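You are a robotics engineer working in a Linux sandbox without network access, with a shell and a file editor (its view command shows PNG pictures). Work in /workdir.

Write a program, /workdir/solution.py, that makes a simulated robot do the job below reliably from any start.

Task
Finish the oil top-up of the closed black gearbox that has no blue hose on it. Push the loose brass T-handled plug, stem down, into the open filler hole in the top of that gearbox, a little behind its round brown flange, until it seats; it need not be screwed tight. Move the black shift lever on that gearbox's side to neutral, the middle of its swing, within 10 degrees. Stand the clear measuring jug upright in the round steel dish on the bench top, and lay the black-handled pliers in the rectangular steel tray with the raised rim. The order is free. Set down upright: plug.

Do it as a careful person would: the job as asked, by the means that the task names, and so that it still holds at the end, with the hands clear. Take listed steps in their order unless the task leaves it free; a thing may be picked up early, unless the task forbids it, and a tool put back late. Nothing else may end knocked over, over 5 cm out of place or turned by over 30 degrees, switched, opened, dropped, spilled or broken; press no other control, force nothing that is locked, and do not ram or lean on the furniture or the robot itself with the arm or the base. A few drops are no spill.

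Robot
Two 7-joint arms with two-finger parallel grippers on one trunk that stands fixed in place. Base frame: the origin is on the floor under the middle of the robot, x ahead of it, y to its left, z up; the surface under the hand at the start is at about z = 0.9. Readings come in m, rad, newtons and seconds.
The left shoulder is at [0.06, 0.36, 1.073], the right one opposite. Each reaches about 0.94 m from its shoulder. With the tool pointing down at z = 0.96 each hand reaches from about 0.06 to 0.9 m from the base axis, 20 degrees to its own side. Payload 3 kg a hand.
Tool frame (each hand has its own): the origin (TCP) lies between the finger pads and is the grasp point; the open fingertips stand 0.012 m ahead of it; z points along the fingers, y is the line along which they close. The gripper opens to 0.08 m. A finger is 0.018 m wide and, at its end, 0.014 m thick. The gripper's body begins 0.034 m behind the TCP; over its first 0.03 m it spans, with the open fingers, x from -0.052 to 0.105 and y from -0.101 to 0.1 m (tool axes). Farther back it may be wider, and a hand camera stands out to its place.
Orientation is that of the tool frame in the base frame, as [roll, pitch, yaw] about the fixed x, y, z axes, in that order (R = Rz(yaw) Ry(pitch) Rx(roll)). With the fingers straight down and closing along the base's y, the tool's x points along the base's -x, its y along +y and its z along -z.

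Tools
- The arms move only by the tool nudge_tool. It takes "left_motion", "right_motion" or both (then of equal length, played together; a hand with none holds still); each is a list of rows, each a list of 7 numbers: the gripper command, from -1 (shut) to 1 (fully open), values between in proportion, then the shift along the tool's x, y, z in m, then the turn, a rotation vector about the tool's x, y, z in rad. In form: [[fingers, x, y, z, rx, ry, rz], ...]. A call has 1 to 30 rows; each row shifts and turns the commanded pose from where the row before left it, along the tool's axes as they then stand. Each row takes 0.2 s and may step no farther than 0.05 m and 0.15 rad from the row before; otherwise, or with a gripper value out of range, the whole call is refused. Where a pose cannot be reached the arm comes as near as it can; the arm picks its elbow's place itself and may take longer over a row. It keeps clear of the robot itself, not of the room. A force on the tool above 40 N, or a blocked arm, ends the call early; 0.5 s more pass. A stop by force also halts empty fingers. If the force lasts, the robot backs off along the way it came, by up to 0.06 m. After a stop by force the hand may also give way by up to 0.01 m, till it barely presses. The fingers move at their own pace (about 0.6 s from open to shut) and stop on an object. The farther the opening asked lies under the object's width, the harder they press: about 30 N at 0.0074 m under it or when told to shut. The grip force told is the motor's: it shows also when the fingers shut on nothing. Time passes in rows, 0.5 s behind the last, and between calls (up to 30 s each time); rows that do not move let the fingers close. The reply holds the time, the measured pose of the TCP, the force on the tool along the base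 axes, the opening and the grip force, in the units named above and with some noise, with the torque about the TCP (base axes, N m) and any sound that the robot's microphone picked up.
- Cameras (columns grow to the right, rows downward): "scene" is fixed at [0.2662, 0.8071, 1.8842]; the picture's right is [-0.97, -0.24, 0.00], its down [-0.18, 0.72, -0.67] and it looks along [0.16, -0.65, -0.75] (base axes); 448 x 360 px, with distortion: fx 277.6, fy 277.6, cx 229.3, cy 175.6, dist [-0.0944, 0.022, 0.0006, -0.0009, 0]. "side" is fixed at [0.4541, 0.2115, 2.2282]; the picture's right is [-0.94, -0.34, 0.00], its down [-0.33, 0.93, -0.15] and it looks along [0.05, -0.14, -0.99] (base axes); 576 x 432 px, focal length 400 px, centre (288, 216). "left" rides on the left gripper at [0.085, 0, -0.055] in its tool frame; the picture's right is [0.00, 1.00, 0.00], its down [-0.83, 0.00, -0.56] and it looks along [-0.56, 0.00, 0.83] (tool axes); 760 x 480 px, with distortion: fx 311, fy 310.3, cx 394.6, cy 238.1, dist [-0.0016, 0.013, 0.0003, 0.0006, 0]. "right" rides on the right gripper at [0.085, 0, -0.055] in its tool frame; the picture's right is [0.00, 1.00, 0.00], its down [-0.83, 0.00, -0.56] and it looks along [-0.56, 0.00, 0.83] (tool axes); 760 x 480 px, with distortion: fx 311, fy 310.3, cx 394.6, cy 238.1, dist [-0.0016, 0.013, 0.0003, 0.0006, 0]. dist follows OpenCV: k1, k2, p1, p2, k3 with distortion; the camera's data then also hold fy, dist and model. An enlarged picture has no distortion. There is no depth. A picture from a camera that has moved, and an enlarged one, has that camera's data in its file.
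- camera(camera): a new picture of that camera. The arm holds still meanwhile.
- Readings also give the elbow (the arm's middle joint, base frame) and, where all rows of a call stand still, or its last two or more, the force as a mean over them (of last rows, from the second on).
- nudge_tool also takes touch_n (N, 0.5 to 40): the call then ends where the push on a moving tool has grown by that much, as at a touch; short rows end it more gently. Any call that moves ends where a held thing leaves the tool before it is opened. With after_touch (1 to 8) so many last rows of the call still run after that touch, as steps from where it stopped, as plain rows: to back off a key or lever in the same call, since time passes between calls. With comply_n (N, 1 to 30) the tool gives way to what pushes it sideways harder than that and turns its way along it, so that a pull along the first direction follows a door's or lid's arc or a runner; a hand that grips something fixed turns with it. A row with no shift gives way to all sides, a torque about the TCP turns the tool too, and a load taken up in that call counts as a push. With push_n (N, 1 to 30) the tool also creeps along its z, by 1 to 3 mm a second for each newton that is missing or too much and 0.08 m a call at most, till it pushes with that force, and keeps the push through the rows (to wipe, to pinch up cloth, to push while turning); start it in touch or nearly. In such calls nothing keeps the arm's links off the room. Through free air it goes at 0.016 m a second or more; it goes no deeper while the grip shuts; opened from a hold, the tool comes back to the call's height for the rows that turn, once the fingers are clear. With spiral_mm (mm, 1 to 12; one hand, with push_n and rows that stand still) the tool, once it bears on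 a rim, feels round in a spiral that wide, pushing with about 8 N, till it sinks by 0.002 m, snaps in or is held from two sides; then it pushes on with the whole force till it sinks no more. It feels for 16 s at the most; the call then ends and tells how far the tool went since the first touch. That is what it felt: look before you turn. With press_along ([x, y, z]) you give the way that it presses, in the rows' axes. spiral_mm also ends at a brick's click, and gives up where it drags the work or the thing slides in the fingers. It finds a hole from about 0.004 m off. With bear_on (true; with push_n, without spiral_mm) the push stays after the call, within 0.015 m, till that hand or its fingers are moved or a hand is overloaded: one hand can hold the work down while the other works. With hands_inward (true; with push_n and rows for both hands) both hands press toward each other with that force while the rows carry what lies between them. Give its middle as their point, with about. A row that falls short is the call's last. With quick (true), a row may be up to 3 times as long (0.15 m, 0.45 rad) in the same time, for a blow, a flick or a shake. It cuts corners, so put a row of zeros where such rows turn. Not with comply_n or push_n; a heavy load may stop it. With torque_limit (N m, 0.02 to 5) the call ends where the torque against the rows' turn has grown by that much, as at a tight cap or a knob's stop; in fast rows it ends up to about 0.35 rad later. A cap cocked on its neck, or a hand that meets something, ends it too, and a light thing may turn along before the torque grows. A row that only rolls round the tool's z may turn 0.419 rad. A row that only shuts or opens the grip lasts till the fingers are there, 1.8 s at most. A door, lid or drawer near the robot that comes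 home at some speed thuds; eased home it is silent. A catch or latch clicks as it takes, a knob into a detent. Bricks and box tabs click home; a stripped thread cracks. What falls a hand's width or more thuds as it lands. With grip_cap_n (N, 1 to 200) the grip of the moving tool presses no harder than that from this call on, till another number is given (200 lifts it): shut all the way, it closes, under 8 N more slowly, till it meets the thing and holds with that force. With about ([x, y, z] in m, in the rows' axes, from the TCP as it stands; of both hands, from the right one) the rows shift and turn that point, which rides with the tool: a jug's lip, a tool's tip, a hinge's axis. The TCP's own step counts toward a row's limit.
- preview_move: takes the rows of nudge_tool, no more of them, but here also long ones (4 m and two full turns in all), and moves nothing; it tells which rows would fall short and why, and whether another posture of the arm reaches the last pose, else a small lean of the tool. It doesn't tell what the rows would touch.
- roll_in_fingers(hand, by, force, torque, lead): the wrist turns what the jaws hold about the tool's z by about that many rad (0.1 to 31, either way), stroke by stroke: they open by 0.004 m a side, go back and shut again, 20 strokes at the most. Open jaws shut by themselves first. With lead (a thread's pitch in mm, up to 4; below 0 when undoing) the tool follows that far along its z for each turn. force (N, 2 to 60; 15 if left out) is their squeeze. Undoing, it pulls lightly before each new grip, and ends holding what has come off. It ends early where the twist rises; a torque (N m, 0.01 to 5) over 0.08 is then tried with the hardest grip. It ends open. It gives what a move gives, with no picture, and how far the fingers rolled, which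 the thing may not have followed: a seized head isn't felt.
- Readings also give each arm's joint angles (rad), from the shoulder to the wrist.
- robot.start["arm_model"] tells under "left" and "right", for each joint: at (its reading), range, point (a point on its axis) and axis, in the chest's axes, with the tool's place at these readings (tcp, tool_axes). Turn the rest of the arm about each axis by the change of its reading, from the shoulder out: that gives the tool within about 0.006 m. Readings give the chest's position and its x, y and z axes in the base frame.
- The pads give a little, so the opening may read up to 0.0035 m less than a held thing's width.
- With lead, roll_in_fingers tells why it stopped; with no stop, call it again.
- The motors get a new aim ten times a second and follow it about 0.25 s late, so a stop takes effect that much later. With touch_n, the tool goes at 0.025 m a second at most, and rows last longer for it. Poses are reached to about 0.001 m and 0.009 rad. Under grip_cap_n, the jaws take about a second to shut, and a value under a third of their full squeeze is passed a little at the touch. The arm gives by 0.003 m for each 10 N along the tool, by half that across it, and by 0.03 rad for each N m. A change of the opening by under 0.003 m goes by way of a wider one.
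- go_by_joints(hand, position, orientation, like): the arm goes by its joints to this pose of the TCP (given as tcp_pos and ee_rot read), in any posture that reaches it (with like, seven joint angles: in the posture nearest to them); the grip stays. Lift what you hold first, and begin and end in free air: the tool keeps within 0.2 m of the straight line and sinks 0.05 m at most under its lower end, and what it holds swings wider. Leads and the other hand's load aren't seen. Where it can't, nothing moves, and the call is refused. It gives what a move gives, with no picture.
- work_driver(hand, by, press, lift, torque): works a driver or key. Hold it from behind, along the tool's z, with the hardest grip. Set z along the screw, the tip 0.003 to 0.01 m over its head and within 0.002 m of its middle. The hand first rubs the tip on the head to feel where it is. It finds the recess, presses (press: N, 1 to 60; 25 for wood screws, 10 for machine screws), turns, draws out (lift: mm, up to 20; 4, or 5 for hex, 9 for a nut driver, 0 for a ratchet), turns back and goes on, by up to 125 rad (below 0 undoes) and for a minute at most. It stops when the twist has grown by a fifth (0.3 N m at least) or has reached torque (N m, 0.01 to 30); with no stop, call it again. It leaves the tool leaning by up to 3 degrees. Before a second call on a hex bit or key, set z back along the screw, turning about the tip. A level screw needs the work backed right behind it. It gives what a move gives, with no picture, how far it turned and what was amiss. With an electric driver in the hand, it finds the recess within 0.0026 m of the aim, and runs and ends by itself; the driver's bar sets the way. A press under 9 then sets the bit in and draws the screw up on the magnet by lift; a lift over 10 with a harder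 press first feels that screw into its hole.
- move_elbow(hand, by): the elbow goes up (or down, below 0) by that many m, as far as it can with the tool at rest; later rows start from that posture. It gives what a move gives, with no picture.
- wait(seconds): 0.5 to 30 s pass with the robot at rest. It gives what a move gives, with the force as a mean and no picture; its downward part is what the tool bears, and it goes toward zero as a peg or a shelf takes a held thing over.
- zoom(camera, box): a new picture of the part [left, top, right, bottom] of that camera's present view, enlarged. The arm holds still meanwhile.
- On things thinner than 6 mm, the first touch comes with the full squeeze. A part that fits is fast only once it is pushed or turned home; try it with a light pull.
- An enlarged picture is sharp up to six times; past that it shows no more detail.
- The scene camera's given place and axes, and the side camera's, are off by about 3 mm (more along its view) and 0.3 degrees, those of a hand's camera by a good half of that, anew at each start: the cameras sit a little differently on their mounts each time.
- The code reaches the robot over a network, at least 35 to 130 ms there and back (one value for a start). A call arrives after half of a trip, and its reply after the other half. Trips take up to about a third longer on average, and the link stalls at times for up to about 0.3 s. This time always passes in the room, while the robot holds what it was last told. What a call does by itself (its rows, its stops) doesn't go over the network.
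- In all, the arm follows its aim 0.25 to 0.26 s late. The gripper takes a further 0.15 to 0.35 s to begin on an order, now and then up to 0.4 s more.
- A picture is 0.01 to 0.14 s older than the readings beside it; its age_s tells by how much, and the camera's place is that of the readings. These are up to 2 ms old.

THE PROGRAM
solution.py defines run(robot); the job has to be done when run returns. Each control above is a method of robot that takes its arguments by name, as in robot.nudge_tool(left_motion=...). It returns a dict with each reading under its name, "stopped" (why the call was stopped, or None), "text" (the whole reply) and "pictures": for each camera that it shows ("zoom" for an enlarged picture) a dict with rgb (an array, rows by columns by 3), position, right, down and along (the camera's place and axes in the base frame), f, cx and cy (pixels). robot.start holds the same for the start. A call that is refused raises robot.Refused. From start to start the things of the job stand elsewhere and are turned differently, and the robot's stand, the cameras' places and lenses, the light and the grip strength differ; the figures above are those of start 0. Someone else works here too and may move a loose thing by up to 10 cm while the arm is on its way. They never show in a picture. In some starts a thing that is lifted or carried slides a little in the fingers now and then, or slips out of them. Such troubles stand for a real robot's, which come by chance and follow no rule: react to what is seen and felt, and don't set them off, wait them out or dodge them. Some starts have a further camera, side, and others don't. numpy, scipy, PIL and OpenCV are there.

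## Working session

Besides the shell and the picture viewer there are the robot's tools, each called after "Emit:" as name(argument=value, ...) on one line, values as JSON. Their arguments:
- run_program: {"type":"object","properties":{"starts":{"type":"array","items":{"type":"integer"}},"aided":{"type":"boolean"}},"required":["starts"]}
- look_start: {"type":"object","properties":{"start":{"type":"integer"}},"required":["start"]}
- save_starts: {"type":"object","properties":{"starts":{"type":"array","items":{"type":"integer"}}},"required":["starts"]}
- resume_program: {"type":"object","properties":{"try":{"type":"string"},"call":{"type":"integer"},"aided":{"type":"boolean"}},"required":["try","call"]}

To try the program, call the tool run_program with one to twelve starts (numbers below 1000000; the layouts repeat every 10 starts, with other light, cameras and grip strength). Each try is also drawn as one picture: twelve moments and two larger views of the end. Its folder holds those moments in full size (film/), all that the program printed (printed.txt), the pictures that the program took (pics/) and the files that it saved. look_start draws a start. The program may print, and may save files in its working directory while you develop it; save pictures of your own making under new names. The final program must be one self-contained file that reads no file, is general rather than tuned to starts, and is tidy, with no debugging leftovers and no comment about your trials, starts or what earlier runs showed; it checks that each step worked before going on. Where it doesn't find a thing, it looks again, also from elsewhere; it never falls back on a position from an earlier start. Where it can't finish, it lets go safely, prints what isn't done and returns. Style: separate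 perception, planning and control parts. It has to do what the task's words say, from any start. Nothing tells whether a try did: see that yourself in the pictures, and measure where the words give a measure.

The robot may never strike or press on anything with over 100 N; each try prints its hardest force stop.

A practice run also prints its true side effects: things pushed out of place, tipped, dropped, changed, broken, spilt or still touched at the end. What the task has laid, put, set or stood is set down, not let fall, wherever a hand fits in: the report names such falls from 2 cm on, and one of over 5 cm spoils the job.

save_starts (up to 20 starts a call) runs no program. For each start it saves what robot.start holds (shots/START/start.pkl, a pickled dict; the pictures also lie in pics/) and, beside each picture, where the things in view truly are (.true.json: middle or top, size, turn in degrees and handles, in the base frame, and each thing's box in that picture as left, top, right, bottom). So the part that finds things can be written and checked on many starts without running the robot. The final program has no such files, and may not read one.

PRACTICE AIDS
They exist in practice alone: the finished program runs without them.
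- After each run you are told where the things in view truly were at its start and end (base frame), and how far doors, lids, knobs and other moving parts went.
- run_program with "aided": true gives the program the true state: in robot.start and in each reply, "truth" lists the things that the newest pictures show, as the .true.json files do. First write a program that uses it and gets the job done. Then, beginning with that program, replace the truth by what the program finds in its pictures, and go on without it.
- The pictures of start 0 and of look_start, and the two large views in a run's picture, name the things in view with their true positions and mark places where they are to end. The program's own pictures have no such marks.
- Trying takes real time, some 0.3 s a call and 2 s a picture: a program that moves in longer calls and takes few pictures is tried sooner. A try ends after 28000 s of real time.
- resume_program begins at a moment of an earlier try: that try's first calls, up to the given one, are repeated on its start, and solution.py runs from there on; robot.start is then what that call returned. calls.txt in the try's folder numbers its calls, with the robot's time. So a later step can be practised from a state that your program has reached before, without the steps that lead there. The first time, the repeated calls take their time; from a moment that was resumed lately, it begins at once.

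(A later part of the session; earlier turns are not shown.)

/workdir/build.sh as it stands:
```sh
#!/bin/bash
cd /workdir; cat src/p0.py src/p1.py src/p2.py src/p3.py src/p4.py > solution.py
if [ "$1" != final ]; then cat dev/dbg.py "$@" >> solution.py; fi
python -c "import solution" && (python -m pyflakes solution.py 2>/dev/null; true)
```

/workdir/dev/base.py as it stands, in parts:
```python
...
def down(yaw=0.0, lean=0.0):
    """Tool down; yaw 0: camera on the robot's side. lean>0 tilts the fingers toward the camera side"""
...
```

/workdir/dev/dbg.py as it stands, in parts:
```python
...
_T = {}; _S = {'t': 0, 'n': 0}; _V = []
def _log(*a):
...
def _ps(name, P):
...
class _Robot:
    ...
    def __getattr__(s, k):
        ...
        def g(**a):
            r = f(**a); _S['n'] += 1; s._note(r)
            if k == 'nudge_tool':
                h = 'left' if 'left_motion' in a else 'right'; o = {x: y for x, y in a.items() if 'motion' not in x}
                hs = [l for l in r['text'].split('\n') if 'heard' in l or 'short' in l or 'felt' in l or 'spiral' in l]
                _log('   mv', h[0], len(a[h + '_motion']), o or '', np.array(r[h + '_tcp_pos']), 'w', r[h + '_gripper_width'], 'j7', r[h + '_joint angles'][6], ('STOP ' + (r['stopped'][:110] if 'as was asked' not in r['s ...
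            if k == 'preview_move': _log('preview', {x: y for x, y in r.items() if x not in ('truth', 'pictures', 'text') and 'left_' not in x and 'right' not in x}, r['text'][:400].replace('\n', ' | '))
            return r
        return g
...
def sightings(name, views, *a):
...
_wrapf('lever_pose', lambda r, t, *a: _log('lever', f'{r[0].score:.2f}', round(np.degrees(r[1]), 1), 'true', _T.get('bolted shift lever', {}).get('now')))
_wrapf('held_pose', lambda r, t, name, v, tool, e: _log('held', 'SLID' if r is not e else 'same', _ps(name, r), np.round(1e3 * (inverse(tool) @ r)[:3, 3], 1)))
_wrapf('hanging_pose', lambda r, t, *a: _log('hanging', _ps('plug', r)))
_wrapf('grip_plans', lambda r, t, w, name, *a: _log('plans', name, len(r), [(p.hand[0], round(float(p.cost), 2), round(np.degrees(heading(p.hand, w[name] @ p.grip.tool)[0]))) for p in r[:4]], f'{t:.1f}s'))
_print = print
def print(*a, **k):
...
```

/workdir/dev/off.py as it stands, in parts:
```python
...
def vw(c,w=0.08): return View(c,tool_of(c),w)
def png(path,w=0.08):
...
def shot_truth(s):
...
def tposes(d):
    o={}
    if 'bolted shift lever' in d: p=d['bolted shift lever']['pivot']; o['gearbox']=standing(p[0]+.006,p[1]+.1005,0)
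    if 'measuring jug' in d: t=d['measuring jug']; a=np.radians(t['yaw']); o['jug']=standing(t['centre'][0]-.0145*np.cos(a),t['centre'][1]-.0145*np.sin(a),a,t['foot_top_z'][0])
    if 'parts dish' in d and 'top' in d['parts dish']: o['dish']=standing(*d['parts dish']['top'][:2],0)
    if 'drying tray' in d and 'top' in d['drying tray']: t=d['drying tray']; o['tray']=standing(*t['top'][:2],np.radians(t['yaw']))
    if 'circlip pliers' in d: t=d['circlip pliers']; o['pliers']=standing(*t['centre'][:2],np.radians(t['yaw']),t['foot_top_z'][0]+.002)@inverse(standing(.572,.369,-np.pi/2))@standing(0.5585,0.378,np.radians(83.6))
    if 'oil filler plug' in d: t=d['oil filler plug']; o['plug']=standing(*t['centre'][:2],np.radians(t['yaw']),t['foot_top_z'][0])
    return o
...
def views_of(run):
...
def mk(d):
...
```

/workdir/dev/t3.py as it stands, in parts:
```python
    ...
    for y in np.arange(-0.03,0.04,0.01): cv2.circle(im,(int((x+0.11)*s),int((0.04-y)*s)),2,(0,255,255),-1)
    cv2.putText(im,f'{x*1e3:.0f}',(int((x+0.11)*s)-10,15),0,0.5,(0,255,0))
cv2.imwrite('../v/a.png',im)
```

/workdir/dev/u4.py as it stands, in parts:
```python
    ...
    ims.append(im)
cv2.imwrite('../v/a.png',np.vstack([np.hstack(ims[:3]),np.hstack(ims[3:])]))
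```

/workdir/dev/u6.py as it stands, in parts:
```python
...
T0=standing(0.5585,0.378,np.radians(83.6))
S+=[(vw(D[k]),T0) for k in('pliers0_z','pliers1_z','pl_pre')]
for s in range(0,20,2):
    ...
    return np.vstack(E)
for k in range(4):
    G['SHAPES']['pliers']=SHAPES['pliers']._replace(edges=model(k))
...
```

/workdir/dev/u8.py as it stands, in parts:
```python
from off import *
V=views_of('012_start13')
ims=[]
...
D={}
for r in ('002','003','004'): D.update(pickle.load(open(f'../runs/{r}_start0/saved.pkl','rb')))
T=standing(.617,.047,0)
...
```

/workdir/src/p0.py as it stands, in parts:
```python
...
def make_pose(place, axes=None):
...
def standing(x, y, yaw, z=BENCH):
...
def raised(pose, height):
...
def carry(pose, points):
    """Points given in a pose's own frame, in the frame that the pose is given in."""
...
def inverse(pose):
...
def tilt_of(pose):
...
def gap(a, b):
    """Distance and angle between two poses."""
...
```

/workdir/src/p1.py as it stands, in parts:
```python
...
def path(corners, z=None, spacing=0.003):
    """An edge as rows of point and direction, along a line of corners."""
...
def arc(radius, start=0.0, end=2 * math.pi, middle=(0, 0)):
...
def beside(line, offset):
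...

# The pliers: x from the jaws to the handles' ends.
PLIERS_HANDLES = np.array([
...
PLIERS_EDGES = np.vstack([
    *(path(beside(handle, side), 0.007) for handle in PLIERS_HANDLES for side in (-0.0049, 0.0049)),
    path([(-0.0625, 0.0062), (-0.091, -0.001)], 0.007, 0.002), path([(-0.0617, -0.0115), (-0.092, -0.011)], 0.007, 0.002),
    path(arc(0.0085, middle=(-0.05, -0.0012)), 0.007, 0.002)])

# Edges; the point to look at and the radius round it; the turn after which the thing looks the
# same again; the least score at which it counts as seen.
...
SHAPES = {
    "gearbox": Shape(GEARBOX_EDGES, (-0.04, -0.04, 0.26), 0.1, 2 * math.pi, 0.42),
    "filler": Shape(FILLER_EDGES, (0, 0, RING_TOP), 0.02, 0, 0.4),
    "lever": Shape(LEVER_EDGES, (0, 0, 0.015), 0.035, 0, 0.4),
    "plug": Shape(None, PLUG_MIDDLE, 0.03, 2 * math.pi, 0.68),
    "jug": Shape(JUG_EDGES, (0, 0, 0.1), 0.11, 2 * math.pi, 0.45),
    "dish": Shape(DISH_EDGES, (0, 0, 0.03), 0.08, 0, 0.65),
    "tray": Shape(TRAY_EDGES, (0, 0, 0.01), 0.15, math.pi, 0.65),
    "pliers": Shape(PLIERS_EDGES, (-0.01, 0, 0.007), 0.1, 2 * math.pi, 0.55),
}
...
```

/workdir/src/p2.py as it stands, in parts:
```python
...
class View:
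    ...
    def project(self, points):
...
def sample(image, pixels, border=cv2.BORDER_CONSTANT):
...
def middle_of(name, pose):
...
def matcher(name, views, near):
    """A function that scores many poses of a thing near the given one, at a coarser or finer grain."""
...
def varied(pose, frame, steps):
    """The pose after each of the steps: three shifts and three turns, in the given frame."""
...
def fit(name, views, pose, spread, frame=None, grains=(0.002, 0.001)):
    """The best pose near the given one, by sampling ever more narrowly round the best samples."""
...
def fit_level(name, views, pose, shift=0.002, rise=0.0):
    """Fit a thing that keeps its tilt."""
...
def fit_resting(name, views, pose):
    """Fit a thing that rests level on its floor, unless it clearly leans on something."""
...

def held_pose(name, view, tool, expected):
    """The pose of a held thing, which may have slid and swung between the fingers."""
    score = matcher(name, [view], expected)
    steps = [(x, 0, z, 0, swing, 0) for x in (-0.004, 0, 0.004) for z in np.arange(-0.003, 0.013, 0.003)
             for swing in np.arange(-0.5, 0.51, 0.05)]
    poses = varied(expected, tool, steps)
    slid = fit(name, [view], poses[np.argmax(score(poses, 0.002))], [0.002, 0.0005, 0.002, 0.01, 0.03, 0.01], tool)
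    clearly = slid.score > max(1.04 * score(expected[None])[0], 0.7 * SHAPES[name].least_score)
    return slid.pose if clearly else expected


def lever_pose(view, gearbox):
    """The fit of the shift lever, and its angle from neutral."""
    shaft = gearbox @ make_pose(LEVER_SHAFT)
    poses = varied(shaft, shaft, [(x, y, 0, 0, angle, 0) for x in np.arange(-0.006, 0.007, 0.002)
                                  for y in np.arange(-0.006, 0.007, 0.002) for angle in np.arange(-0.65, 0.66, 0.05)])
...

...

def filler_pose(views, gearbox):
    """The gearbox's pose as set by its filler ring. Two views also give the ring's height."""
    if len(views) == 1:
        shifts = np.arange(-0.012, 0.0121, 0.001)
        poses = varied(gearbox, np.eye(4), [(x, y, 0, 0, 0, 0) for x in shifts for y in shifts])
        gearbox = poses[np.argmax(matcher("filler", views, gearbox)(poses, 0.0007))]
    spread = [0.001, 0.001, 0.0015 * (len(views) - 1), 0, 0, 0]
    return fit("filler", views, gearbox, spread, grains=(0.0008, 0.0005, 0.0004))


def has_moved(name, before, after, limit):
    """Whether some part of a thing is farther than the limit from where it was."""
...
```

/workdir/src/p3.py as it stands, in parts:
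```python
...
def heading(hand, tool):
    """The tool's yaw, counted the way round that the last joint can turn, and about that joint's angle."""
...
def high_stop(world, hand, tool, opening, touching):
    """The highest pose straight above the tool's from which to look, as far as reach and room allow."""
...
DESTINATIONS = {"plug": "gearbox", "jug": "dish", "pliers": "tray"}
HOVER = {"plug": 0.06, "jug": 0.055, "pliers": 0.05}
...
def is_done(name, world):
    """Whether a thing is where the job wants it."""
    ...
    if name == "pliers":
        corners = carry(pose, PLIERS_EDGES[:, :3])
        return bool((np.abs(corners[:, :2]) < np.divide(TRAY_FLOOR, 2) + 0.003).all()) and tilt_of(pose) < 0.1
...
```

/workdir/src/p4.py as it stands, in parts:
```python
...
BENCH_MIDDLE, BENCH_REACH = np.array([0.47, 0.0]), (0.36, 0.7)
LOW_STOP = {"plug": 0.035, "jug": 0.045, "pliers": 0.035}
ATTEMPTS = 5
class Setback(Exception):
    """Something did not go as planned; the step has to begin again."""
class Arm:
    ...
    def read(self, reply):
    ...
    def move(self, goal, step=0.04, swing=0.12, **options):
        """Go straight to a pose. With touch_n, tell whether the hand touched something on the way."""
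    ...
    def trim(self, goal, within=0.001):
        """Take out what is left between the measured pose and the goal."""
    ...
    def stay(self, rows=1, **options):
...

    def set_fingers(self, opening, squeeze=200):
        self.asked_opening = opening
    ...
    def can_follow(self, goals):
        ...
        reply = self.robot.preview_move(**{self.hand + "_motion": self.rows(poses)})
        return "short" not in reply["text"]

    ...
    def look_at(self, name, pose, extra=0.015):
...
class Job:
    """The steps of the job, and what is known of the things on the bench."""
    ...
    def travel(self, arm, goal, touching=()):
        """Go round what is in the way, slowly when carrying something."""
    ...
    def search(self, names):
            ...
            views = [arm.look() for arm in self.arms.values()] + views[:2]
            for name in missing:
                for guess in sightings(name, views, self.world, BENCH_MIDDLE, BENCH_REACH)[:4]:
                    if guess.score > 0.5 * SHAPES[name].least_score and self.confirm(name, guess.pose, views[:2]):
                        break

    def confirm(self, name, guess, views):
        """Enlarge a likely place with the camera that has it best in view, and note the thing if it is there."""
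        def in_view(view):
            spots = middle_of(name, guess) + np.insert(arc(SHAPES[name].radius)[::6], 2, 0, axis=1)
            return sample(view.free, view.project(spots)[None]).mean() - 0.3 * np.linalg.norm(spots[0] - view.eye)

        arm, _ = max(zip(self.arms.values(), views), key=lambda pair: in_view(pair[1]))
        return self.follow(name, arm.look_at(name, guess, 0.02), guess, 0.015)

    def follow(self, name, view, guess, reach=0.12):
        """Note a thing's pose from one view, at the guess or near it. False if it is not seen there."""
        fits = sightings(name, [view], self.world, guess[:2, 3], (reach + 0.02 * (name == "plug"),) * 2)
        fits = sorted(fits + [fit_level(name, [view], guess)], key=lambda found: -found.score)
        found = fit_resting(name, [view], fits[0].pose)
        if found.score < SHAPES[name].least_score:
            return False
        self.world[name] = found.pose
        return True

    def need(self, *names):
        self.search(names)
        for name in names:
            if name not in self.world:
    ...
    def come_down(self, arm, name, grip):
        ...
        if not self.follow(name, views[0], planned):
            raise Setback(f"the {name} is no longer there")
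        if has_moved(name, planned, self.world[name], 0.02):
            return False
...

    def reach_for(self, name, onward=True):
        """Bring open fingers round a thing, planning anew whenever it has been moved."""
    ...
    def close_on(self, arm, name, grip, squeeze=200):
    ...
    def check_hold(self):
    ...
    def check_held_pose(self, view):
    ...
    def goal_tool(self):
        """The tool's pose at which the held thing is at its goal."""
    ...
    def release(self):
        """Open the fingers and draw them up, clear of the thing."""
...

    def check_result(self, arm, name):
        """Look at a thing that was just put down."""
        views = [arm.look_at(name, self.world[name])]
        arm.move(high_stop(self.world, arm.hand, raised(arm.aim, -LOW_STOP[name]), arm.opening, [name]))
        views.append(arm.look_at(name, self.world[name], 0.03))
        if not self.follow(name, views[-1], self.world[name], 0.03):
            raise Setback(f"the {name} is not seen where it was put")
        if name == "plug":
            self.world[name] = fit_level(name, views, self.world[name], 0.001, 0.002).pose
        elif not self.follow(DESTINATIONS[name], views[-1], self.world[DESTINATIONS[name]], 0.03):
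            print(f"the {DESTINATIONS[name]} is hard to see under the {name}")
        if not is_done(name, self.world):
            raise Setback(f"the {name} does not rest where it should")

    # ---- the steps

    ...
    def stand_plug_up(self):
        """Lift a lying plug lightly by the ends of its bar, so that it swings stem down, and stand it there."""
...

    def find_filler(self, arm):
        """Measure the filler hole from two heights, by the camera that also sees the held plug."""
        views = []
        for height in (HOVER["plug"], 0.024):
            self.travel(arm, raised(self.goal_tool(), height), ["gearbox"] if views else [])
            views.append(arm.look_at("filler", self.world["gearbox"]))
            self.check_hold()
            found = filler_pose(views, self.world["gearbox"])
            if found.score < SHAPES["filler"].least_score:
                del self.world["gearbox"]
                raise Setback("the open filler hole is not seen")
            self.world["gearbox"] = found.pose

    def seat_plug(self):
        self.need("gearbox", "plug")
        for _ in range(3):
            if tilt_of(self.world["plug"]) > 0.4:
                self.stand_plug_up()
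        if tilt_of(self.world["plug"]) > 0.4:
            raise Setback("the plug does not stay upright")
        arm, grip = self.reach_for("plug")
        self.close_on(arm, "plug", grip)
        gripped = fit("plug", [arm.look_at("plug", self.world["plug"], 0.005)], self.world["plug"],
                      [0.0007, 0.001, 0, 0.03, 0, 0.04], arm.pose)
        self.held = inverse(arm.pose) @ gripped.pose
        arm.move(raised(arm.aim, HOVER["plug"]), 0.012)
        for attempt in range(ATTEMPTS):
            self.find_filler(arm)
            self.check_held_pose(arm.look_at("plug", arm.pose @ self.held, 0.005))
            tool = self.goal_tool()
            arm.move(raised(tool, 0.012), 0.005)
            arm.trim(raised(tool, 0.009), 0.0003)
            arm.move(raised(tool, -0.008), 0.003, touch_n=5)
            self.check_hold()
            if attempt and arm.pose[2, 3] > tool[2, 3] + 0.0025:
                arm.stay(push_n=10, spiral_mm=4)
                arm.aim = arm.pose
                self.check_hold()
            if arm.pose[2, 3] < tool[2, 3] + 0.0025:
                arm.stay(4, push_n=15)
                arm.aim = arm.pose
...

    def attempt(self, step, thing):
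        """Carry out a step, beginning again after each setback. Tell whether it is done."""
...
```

View /workdir/v/a.png

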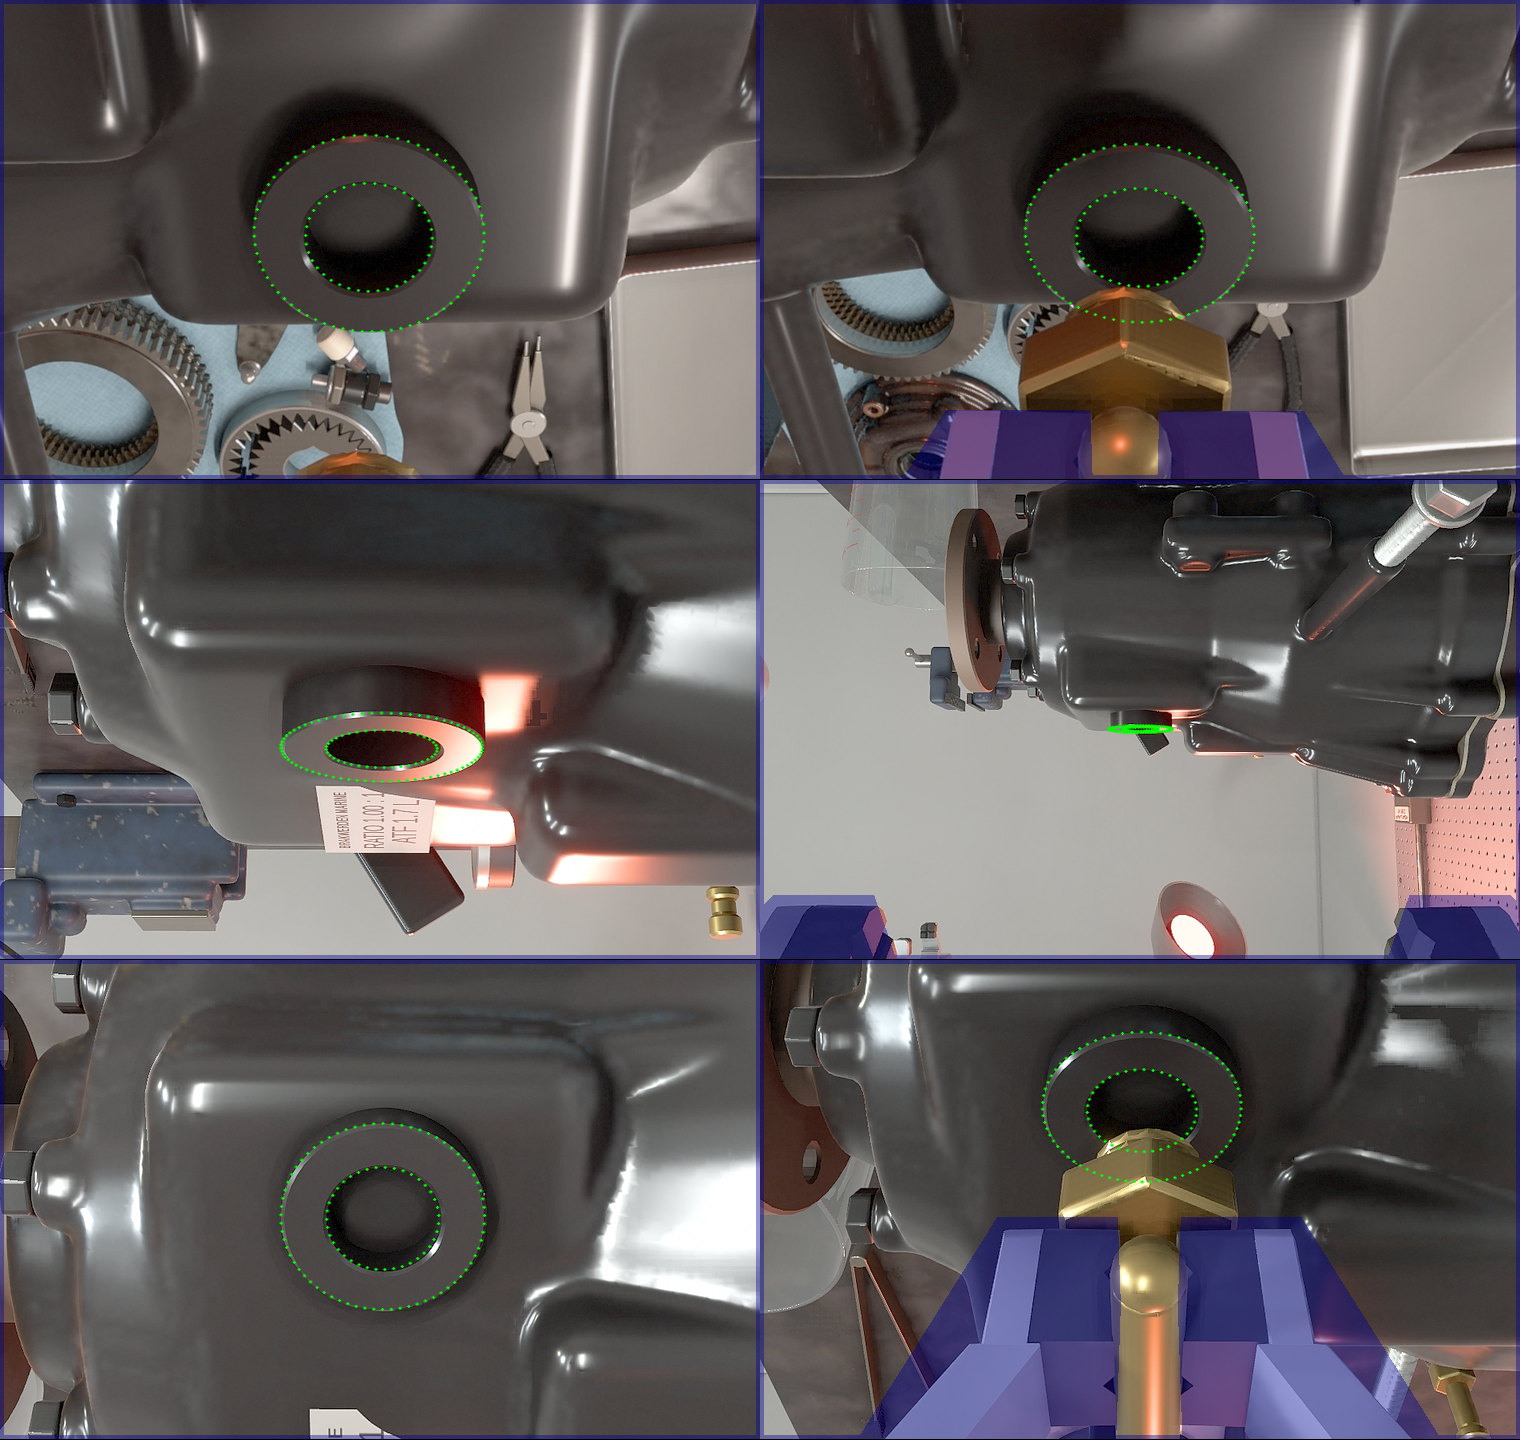

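```bash
cd /workdir/dev && cat > u9.py <<'E'
from off import *
D={}
for r in ('002','003','004'): D.update(pickle.load(open(f'../runs/{r}_start0/saved.pkl','rb')))
V=views_of('012_start13')
T0=standing(0.5585,0.378,np.radians(83.6))
ims=[]
for v,T in ((vw(D['pliers0_z']),T0),(vw(D['pl_pre'],.04),T0),(mk(V[3]),mk(V[3]).T['pliers']),(png('../shots/4/pics/000_left.png'),tposes(shot_truth(4))['pliers'])):
    P=fit_level('pliers',[v],T).pose; print(1e3*(inverse(T)@P)[:3,3]); s=3600
    xs=np.arange(-0.11,0.1,1/s); ys=np.arange(0.045,-0.045,-1/s)
    g=np.dstack(list(np.meshgrid(xs,ys))+[np.full((len(ys),len(xs)),0.007)])
    im=cv2.remap(v.rgb[...,::-1].copy(),v.project(carry(P,g)).astype(np.float32),None,cv2.INTER_CUBIC)
    im=(255*(im/255.)**0.6).astype(np.uint8)
    for x,y in PLIERS_EDGES[:,:2]: cv2.circle(im,(int((x+0.11)*s),int((0.045-y)*s)),1,(0,255,0),-1)
    for x in np.arange(-0.1,0.1,0.01):
        cv2.circle(im,(int((x+0.11)*s),int(0.045*s)),1,(0,255,255),-1); cv2.putText(im,f'{x*1e3:.0f}',(int((x+0.11)*s)-10,15),0,0.35,(0,255,0))
    ims.append(im)
cv2.imwrite('../v/a.png',np.vstack([np.hstack(ims[:2]),np.hstack(ims[2:])]))
E
python u9.py
```

```text
[-0.2517 -0.9531  0.    ]
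[-1.8207 -0.1878 -0.    ]
[ 0.2073 -0.4638 -0.    ]
[-3.4071  2.3061  0.    ]
```

View /workdir/v/a.png

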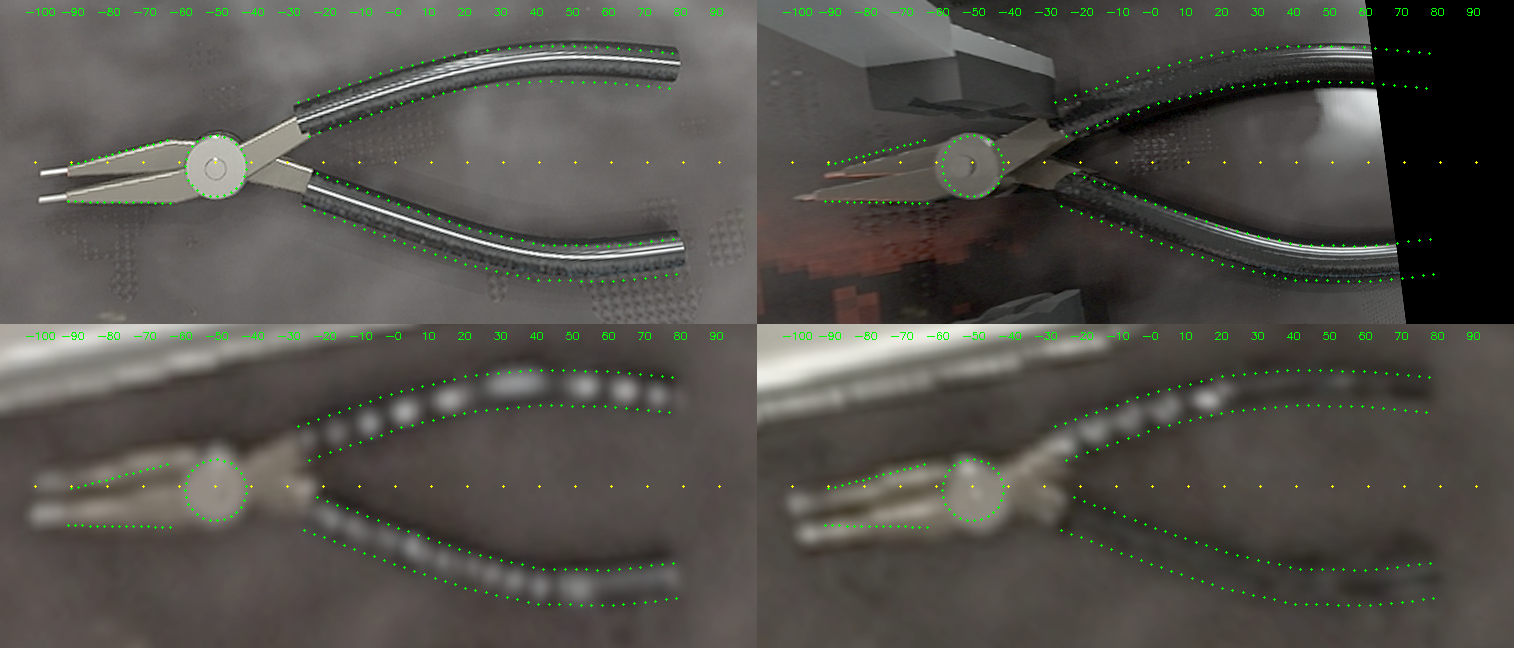

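```bash
cd /workdir && python - <<'E'
def sub(f,a,b):
    s=open(f).read(); assert s.count(a)==1,(f,a,s.count(a)); open(f,'w').write(s.replace(a,b))
def span(f,a,b,new):
    s=open(f).read(); i=s.index(a); j=s.index(b,i) if b else len(s); open(f,'w').write(s[:i]+new+s[j:])
span('src/p1.py',"# The pliers: x from","# Edges; the point",'''# The pliers: x from the jaws to the handles' ends. The crosswise strokes beyond the ends count
# against things whose arms run on.
PLIERS_HANDLES = np.array([
    [(-0.027, 0.0113), (0.0, 0.0208), (0.02, 0.0255), (0.04, 0.0278), (0.06, 0.0278), (0.079, 0.0262)],
    [(-0.025, -0.0072), (0.0, -0.0165), (0.02, -0.0225), (0.04, -0.0265), (0.06, -0.027), (0.08, -0.025)]])
PLIERS_HEAD = [[(-0.0625, 0.0062), (-0.091, -0.001)], [(-0.0617, -0.0115), (-0.092, -0.011)],
               [(-0.043, 0.004), (-0.028, 0.012)], [(-0.043, -0.006), (-0.026, -0.009)],
               arc(0.0085, middle=(-0.05, -0.0012))]
PLIERS_EDGES = np.vstack([
    *(path(beside(handle, side), 0.007) for handle in PLIERS_HANDLES for side in (-0.0049, 0.0049)),
    *(path(line, 0.007, 0.002) for line in PLIERS_HEAD),
    *(path(handle[-1] + [(0, -0.004), (0, 0.004)], 0.007, 0.002) for handle in PLIERS_HANDLES),
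    *(path(handle[-1] + [(x, -0.008), (x, 0.008)], 0.007, 0.004) for handle in PLIERS_HANDLES
      for x in np.arange(0.008, 0.03, 0.004))])

''')
sub('src/p1.py','2 * math.pi, 0.55)','2 * math.pi, 0.47)')
sub('src/p1.py','0.11, 2 * math.pi, 0.45)','0.11, 2 * math.pi, 0.48)')
span('src/p2.py',"def held_pose","def lever_pose",'''def held_pose(name, view, tool, expected):
    """The pose of a held thing, which may have slid and swung between the fingers."""
    kept = fit(name, [view], expected, [0.0006, 0.0006, 0, 0, 0, 0], tool)
    steps = [(x, 0, z, 0, swing, 0) for x in (-0.004, 0, 0.004) for z in np.arange(-0.003, 0.013, 0.003)
             for swing in np.arange(-0.5, 0.51, 0.05)]
    poses = varied(kept.pose, tool, steps)
    guess = poses[np.argmax(matcher(name, [view], expected)(poses, 0.002))]
    slid = fit(name, [view], guess, [0.002, 0.0005, 0.002, 0.01, 0.03, 0.01], tool)
    best = slid if slid.score > kept.score + (0.05 if name == "plug" else 0.15) else kept
    return best.pose if best.score > SHAPES[name].least_score else expected


''')
span('src/p2.py',"def filler_pose",None,'''def filler_pose(views, gearbox):
    """The gearbox's pose as set by its filler ring."""
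    shifts = np.arange(-0.012, 0.0121, 0.001)
    poses = varied(gearbox, np.eye(4), [(x, y, 0, 0, 0, 0) for x in shifts for y in shifts])
    guess = poses[np.argmax(matcher("filler", views, gearbox)(poses, 0.0007))]
    return fit("filler", views, guess, [0.001, 0.001, 0, 0, 0, 0], grains=(0.0008, 0.0005, 0.0004))


def way_gone(name, before, after):
    return np.linalg.norm(middle_of(name, after) - middle_of(name, before))
''')
sub('src/p3.py',"corners = carry(pose, PLIERS_EDGES[:, :3])","corners = carry(pose, [(-0.1, -0.005, 0), (0.08, -0.03, 0), (0.08, 0.03, 0)])")
sub('src/p4.py','return "short" not in reply["text"]','return "every row is in reach" in reply["text"]')
span('src/p4.py',"            for name in missing:","    def need(",'''            for name in missing:
                guesses = sightings(name, views, self.world, BENCH_MIDDLE, BENCH_REACH)[:4]
                closer = [self.look_closer(name, guess.pose, views[:2]) for guess in guesses
                          if guess.score > max(0.5 * SHAPES[name].least_score, 0.7 * guesses[0].score)]
                self.note(name, closer)

    def look_closer(self, name, guess, views):
        """The fit at a likely place, enlarged by the camera that has it best in view."""
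        def in_view(view):
            spots = middle_of(name, guess) + np.insert(arc(SHAPES[name].radius)[::6], 2, 0, axis=1)
            return sample(view.free, view.project(spots)[None]).mean() - 0.3 * np.linalg.norm(spots[0] - view.eye)

        arm, _ = max(zip(self.arms.values(), views), key=lambda pair: in_view(pair[1]))
        return find_near(name, arm.look_at(name, guess, 0.02), self.world, guess, 0.015)

    def note(self, name, fits):
        """Note a thing's pose by the best of the fits. False if none is good enough."""
        good = [found for found in fits if found.score >= SHAPES[name].least_score]
        if good:
            self.world[name] = max(good, key=lambda found: found.score).pose
        return bool(good)

    def follow(self, name, view, guess, reach=0.12):
        """Note a thing's pose from one view, at the guess or near it. False if it is not seen there."""
        return self.note(name, [find_near(name, view, self.world, guess, reach)])

''')
sub('src/p2.py',"def held_pose",'''def find_near(name, view, world, guess, reach):
    """The best fit of a thing at the guess or within reach of it."""
    fits = sightings(name, [view], world, guess[:2, 3], (reach + 0.02 * (name == "plug"),) * 2)
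    best = max(fits + [fit_level(name, [view], guess)], key=lambda found: found.score)
    return fit_resting(name, [view], best.pose)


def held_pose''')
span('src/p4.py',"        if has_moved(name, planned","    def reach_for",'''        if way_gone(name, planned, self.world[name]) > 0.02:
            return False
        low = raised(self.world[name] @ grip.tool, LOW_STOP[name])
        arm.move(low, 0.02)
        arm.trim(low, 0.0015)
        views.append(arm.look_at(name, self.world[name]))
        if not self.is_still_there(name, views[-1]):
            arm.move(raised(arm.aim, HOVER[name] - LOW_STOP[name]), 0.02)
            return False
        self.world[name] = fit_level(name, views, self.world[name], 0.001).pose
        tool = self.world[name] @ grip.tool
        arm.move(tool, 0.005, touch_n=3)
        if not self.is_still_there(name, arm.look_at(name, self.world[name])):
            arm.move(raised(arm.aim, HOVER[name]), 0.012)
            return False
        if arm.pose[2, 3] > tool[2, 3] + 0.005:
            raise Setback(f"the hand met something above the {name}")
        return True

    def is_still_there(self, name, view):
        now = fit_level(name, [view], self.world[name])
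        return now.score > 0.75 * SHAPES[name].least_score and way_gone(name, self.world[name], now.pose) < 0.006

''')
span('src/p4.py',"    def check_result","    # ---- the steps",'''    def check_result(self, arm, name):
        """Look at a thing that was just put down."""
        arm.move(high_stop(self.world, arm.hand, raised(arm.aim, -LOW_STOP[name]), arm.opening, [name]))
        view = arm.look_at(name, self.world[name], 0.03)
        if not self.follow(name, view, self.world[name], 0.03):
            raise Setback(f"the {name} cannot be seen at the goal")
        if name != "plug":
            self.follow(DESTINATIONS[name], view, self.world[DESTINATIONS[name]], 0.03)
        if not is_done(name, self.world):
            raise Setback(f"the {name} did not stay at the goal")

''')
span('src/p4.py',"    def find_filler","    def attempt",'''    def find_filler(self, arm):
        """Measure the filler hole from two heights, by the camera that also sees the held plug."""
        views = []
        for height in (HOVER["plug"], 0.03):
            self.travel(arm, raised(self.goal_tool(), height), ["gearbox"] if views else [])
            views.append(arm.look_at("filler", self.world["gearbox"]))
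            self.check_hold()
            if not self.note("gearbox", [filler_pose(views, self.world["gearbox"])]):
                del self.world["gearbox"]
                raise Setback("the open filler hole is not seen")

    def is_in_hole(self, arm):
        """Feel to both sides whether the held plug's stem is walled in, and end in the middle."""
        start, ends = raised(arm.pose, 0.0005), []
        for side in (1, -1):
            touched = arm.move(start @ make_pose([0, side * 0.004, 0]), 0.0006, touch_n=3)
            ends.append(arm.pose[:3, 3])
            if not touched:
                arm.move(start, 0.002)
                return False
        arm.move(make_pose(np.mean(ends, axis=0), start[:3, :3]), 0.002)
        return True

    def seat_plug(self):
        self.need("gearbox", "plug")
        for _ in range(3):
            if tilt_of(self.world["plug"]) > 0.4:
                self.stand_plug_up()
        if tilt_of(self.world["plug"]) > 0.4:
            raise Setback("the plug does not stay upright")
        arm, grip = self.reach_for("plug")
        self.close_on(arm, "plug", grip)
        arm.move(raised(arm.aim, HOVER["plug"]), 0.012)
        for attempt in range(ATTEMPTS):
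            self.find_filler(arm)
            self.check_held_pose(arm.look_at("plug", arm.pose @ self.held, 0.005))
            tool = self.goal_tool()
            arm.move(raised(tool, 0.012), 0.005)
            arm.trim(raised(tool, 0.009), 0.0005)
            touched = arm.move(raised(tool, -0.008), 0.002, touch_n=4)
            self.check_hold()
            if attempt and arm.pose[2, 3] > tool[2, 3] + 0.002:
                arm.press(push_n=10, spiral_mm=4)
            if touched and self.is_in_hole(arm):
                arm.press(push_n=15)
                self.check_hold()
                self.release()
                return self.check_result(arm, "plug")
            arm.move(raised(arm.aim, 0.02), 0.01)
        raise Setback("the plug does not go into the filler hole")

''')
sub('src/p4.py',"    def set_fingers(",'''    def press(self, **options):
        self.stay(4, **options)
        self.aim = self.pose

    def set_fingers(''')
sub('src/p4.py','f"the {name} is no longer there")\n        if way','f"the {name} cannot be seen any more")\n        if way')
# debug: better hole truth + calibration probe
sub('dev/dbg.py',"    if 'measuring jug' in d:","    if 'centre' in d.get('bolted gearbox', {}): p = d['bolted gearbox']['centre']; o['gearbox'] = o['filler'] = standing(p[0] - .069, p[1] + .0165, 0)\n    if 'measuring jug' in d:")
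sub('dev/off.py',"    if 'measuring jug' in d:","    if 'centre' in d.get('bolted gearbox', {}): p = d['bolted gearbox']['centre']; o['gearbox'] = o['filler'] = standing(p[0] - .069, p[1] + .0165, 0)\n    if 'measuring jug' in d:")
sub('dev/dbg.py',"_log('held', 'SLID' if r is not e else 'same', _ps(name, r), np.round(1e3 * (inverse(tool) @ r)[:3, 3], 1))","_log('held', 'lost' if r is e else 'SLID' if gap(r, e)[1] > 1e-6 else 'same', _ps(name, r), np.round(1e3 * (inverse(tool) @ e)[:3, 3], 1), '->', np.round(1e3 * (inverse(tool) @ r)[:3, 3], 1), 'true tilt', _T.get({'plug':'oil filler plug','jug':'measuring jug','pliers':'circlip pliers'}[name], {}).get('tilt'))")
sub('dev/dbg.py',"round(np.degrees(heading(p.hand, w[name] @ p.grip.tool)[0]))","int(np.degrees(heading(p.hand, w[name] @ p.grip.tool)[0]))")
sub('dev/dbg.py',"if k == 'preview_move': _log('preview', {x: y for x, y in r.items() if x not in ('truth', 'pictures', 'text') and 'left_' not in x and 'right' not in x}, r['text'][:400].replace('\\n', ' | '))","if k == 'preview_move' and r['text'] != 'every row is in reach': _log('preview', r['text'][:400].replace('\\n', ' | '))")
E
cat > dev/cal.py <<'E'
_iih = Job.is_in_hole
def _probe(s, arm):
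    tool = s.goal_tool(); first = arm.pose
    _log('CAL touch', np.round(1e3 * (inverse(tool) @ first)[:3, 3], 1))
    r = _iih(s, arm)
    if r:
        start = arm.pose; ends = []
        for side in (1, -1):
            t = arm.move(start @ make_pose([side * 0.004, 0, 0]), 0.0005, touch_n=2.5); ends.append(arm.pose[:3, 3])
        mid = make_pose(np.mean(ends, axis=0), start[:3, :3]); arm.move(mid, 0.002)
        _log('CAL centre', arm.hand, np.round(1e3 * (inverse(tool) @ mid)[:3, 3], 1), 'play', round(1e3 * np.linalg.norm(ends[0] - ends[1]), 1))
    return r
Job.is_in_hole = _probe
E
./build.sh dev/cal.py; cd dev; sed -i 's/^for k in range(4)/for k in range(1)/' u6.py; python u6.py
```

```text
0 274 true [0.48 0.48 0.63 0.58 0.68 0.54 0.5  0.54 0.56 0.58 0.54 0.52 0.56 0.52 0.53]
    false [array([0.42, 0.42]), array([0.46, 0.45]), array([0.46, 0.32]), array([0.43, 0.32])]
```

Emit:
run_program(starts=[14,15,23], aided=true)

```text
start 14: the program ran to its end; ended at 172 s after 131 calls; force stops 0; side effects: none; picture: runs/014_start14/film.png
truly, at the start (base frame, m): oil filler plug middle [0.39, 0.15, 0.918], turned -90.0 degrees; bolted gearbox middle [0.636, 0.03, 1.065], turned 90.0 degrees; bolted shift lever middle [0.565, -0.067, 1.171], turned to 31.9 degrees (shut -32.0, open 32.0); measuring jug middle [0.291, -0.18, 0.972], turned -3.0 degrees; parts dish top [0.549, -0.299, 0.914], turned 85.0 degrees; circlip pliers middle [0.521, 0.369, 0.905], turned -90.0 degrees; drying tray top [0.347, 0.283, 0.901], turned -176.0 degrees; bolted output coupling middle [0.47, 0.01, 1.112], turned to 0.0 degrees (shut 0.0, open 360.0); bolt shank middle [0.65, -0.12, 1.148], slid to 0.0 (shut 0.0, open 0.063); inner mounting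 bolt middle [0.65, -0.157, 1.148], turned to 0.0 degrees (shut 0.0, open 14283.0)
truly, at the end (base frame, m): oil filler plug middle [0.567, 0.046, 1.208], turned -88.0 degrees; bolted gearbox middle [0.636, 0.03, 1.065], turned 90.0 degrees; bolted shift lever middle [0.561, -0.067, 1.172], turned to 0.0 degrees (shut -32.0, open 32.0); measuring jug middle [0.544, -0.291, 0.986], turned 138.0 degrees; parts dish top [0.549, -0.299, 0.914], turned 85.0 degrees; circlip pliers middle [0.345, 0.294, 0.909], turned 12.0 degrees; drying tray top [0.347, 0.281, 0.901], turned -175.0 degrees; bolted output coupling middle [0.47, 0.01, 1.112], turned to 0.0 degrees (shut 0.0, open 360.0); outer mounting bolt middle [0.65, 0.233, 1.149], turned to 0.0 degrees (shut 0.0, open 9474.0); bolt shank middle [0.65, 0.207, 1.149], slid to 0.0 (shut 0.0, open 0.042); inner mounting bolt middle [0.65, -0.157, 1.148], turned to 0.0 degrees (shut 0.0, open 14283.0); bolt shank middle [0.65, -0.12, 1.148], slid to 0.0 (shut 0.0, open 0.063)
truly, parts that move: bolted shift lever turns from -32 (shut) to 32 (open) degrees: 31.9 at the start, 0 to 31.9 on the way, 0 at the end; bolted output coupling turns from 0 (shut) to 360 (open) degrees: 0 at the start, 0 to 0 on the way, 0 at the end; bolt shank slides from 0 (shut) to 63 (open) mm: 0 at the start, 0 to 0 on the way, 0 at the end; inner mounting bolt turns from 0 (shut) to 14283 (open) degrees: 0 at the start, 0 to 0 on the way, 0 at the end; outer mounting bolt turns from 0 (shut) to 9474 (open) degrees: 0 at the start, 0 to 0 on the way, 0 at the end; bolt shank slides from 0 (shut) to 42 (open) mm: 0 at the start, 0 to 0 on the way, 0 at the end; bolted input shaft turns from 0 (shut) to 360 (open) degrees: 0 at the start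, 0 to 0 on the way, 0 at the end; heater dial turns from 0 (shut) to 90 (open) degrees: 0 at the start, 0 to 0 on the way, 0 at the end

start 15: the program ran to its end; ended at 256 s after 205 calls; force stops 0; side effects: none; picture: runs/014_start15/film.png
truly, at the start (base frame, m): oil filler plug middle [0.44, 0.2, 0.918], turned -90.0 degrees; bolted gearbox middle [0.686, 0.08, 1.065], turned 90.0 degrees; bolted shift lever middle [0.615, -0.017, 1.171], turned to 31.9 degrees (shut -32.0, open 32.0); measuring jug middle [0.44, -0.122, 0.972], turned 98.0 degrees; parts dish top [0.665, -0.194, 0.914], turned -163.0 degrees; circlip pliers middle [0.571, 0.419, 0.905], turned -90.0 degrees; drying tray top [0.41, 0.505, 0.901], turned 96.0 degrees; bolted output coupling middle [0.52, 0.06, 1.112], turned to 0.0 degrees (shut 0.0, open 360.0); bolt shank middle [0.7, -0.07, 1.148], slid to 0.0 (shut 0.0, open 0.063); inner mounting bolt middle [0.7, -0.107, 1.148], turned to 0.0 degrees (shut 0.0, open 14283.0)
truly, at the end (base frame, m): oil filler plug middle [0.617, 0.096, 1.208], turned -88.0 degrees; bolted gearbox middle [0.686, 0.08, 1.065], turned 90.0 degrees; bolted shift lever middle [0.611, -0.017, 1.172], turned to 0.0 degrees (shut -32.0, open 32.0); measuring jug middle [0.654, -0.183, 0.986], turned 136.0 degrees; parts dish top [0.665, -0.194, 0.914], turned -163.0 degrees; circlip pliers middle [0.568, 0.418, 0.905], turned -93.0 degrees; drying tray top [0.408, 0.505, 0.901], turned 96.0 degrees; bolted output coupling middle [0.52, 0.06, 1.112], turned to 0.0 degrees (shut 0.0, open 360.0); bolt shank middle [0.7, 0.257, 1.149], slid to 0.0 (shut 0.0, open 0.042); outer mounting bolt middle [0.7, 0.283, 1.149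], turned to 0.0 degrees (shut 0.0, open 9474.0)
truly, parts that move: bolted shift lever turns from -32 (shut) to 32 (open) degrees: 31.9 at the start, 0 to 31.9 on the way, 0 at the end; bolted output coupling turns from 0 (shut) to 360 (open) degrees: 0 at the start, 0 to 0 on the way, 0 at the end; bolt shank slides from 0 (shut) to 63 (open) mm: 0 at the start, 0 to 0 on the way, 0 at the end; inner mounting bolt turns from 0 (shut) to 14283 (open) degrees: 0 at the start, 0 to 0 on the way, 0 at the end; outer mounting bolt turns from 0 (shut) to 9474 (open) degrees: 0 at the start, 0 to 0 on the way, 0 at the end; bolt shank slides from 0 (shut) to 42 (open) mm: 0 at the start, 0 to 0 on the way, 0 at the end; bolted input shaft turns from 0 (shut) to 360 (open) degrees: 0 at the start, 0 to 0 on the way, 0 at the end; heater dial turns from 0 (shut) to 90 (open) degrees: 0 at the start, 0 to 0 on the way, 0 at the end
pliers: the hand met something above the pliers
pliers: the hand met something above the pliers
pliers: the hand met something above the pliers
pliers: the hand met something above the pliers
pliers: the tray is no longer there
Not done: the pliers do not lie in the tray

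start 23: the program ran to its end; ended at 165 s after 127 calls; force stops 0; side effects: none; picture: runs/014_start23/film.png
truly, at the start (base frame, m): oil filler plug middle [0.44, 0.0, 0.918], turned -90.0 degrees; bolted gearbox middle [0.686, -0.12, 1.065], turned 90.0 degrees; bolted shift lever middle [0.615, -0.218, 1.171], turned to 31.9 degrees (shut -32.0, open 32.0); measuring jug middle [0.372, -0.318, 0.972], turned 71.0 degrees; parts dish top [0.623, -0.459, 0.914], turned -153.0 degrees; circlip pliers middle [0.572, 0.219, 0.905], turned -90.0 degrees; drying tray top [0.42, 0.194, 0.901], turned -83.0 degrees; bolted output coupling middle [0.52, -0.14, 1.112], turned to 0.0 degrees (shut 0.0, open 360.0)
truly, at the end (base frame, m): oil filler plug middle [0.617, -0.104, 1.208], turned -89.0 degrees; bolted gearbox middle [0.686, -0.12, 1.065], turned 90.0 degrees; bolted shift lever middle [0.611, -0.218, 1.172], turned to 0.0 degrees (shut -32.0, open 32.0); measuring jug middle [0.61, -0.448, 0.986], turned 132.0 degrees; parts dish top [0.623, -0.459, 0.914], turned -153.0 degrees; circlip pliers middle [0.434, 0.198, 0.909], turned -78.0 degrees; drying tray top [0.42, 0.194, 0.901], turned -83.0 degrees; bolted output coupling middle [0.52, -0.14, 1.112], turned to 0.0 degrees (shut 0.0, open 360.0); bolt shank middle [0.7, -0.27, 1.148], slid to 0.0 (shut 0.0, open 0.063); inner mounting bolt middle [0.7, -0.307, 1.148], turned to 0.0 degrees (shut 0.0, open 14283.0)
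truly, parts that move: bolted shift lever turns from -32 (shut) to 32 (open) degrees: 31.9 at the start, -0.3 to 31.9 on the way, 0 at the end; bolted output coupling turns from 0 (shut) to 360 (open) degrees: 0 at the start, 0 to 0 on the way, 0 at the end; bolt shank slides from 0 (shut) to 63 (open) mm: 0 at the start, 0 to 0 on the way, 0 at the end; inner mounting bolt turns from 0 (shut) to 14283 (open) degrees: 0 at the start, 0 to 0 on the way, 0 at the end; bolted input shaft turns from 0 (shut) to 360 (open) degrees: 0 at the start, 0 to 0 on the way, 0 at the end; bolt shank slides from 0 (shut) to 42 (open) mm: 0 at the start, 0 to 0 on the way, 0 at the end; outer mounting bolt turns from 0 (shut) to 9474 (open) degrees: 0 at the start, 0 to 0 on the way, 0 at the end; spanners drawer slides from 0 (shut) to 400 (open) mm: 0 at the start, 0 to 0 on the way, 0 at the end
```

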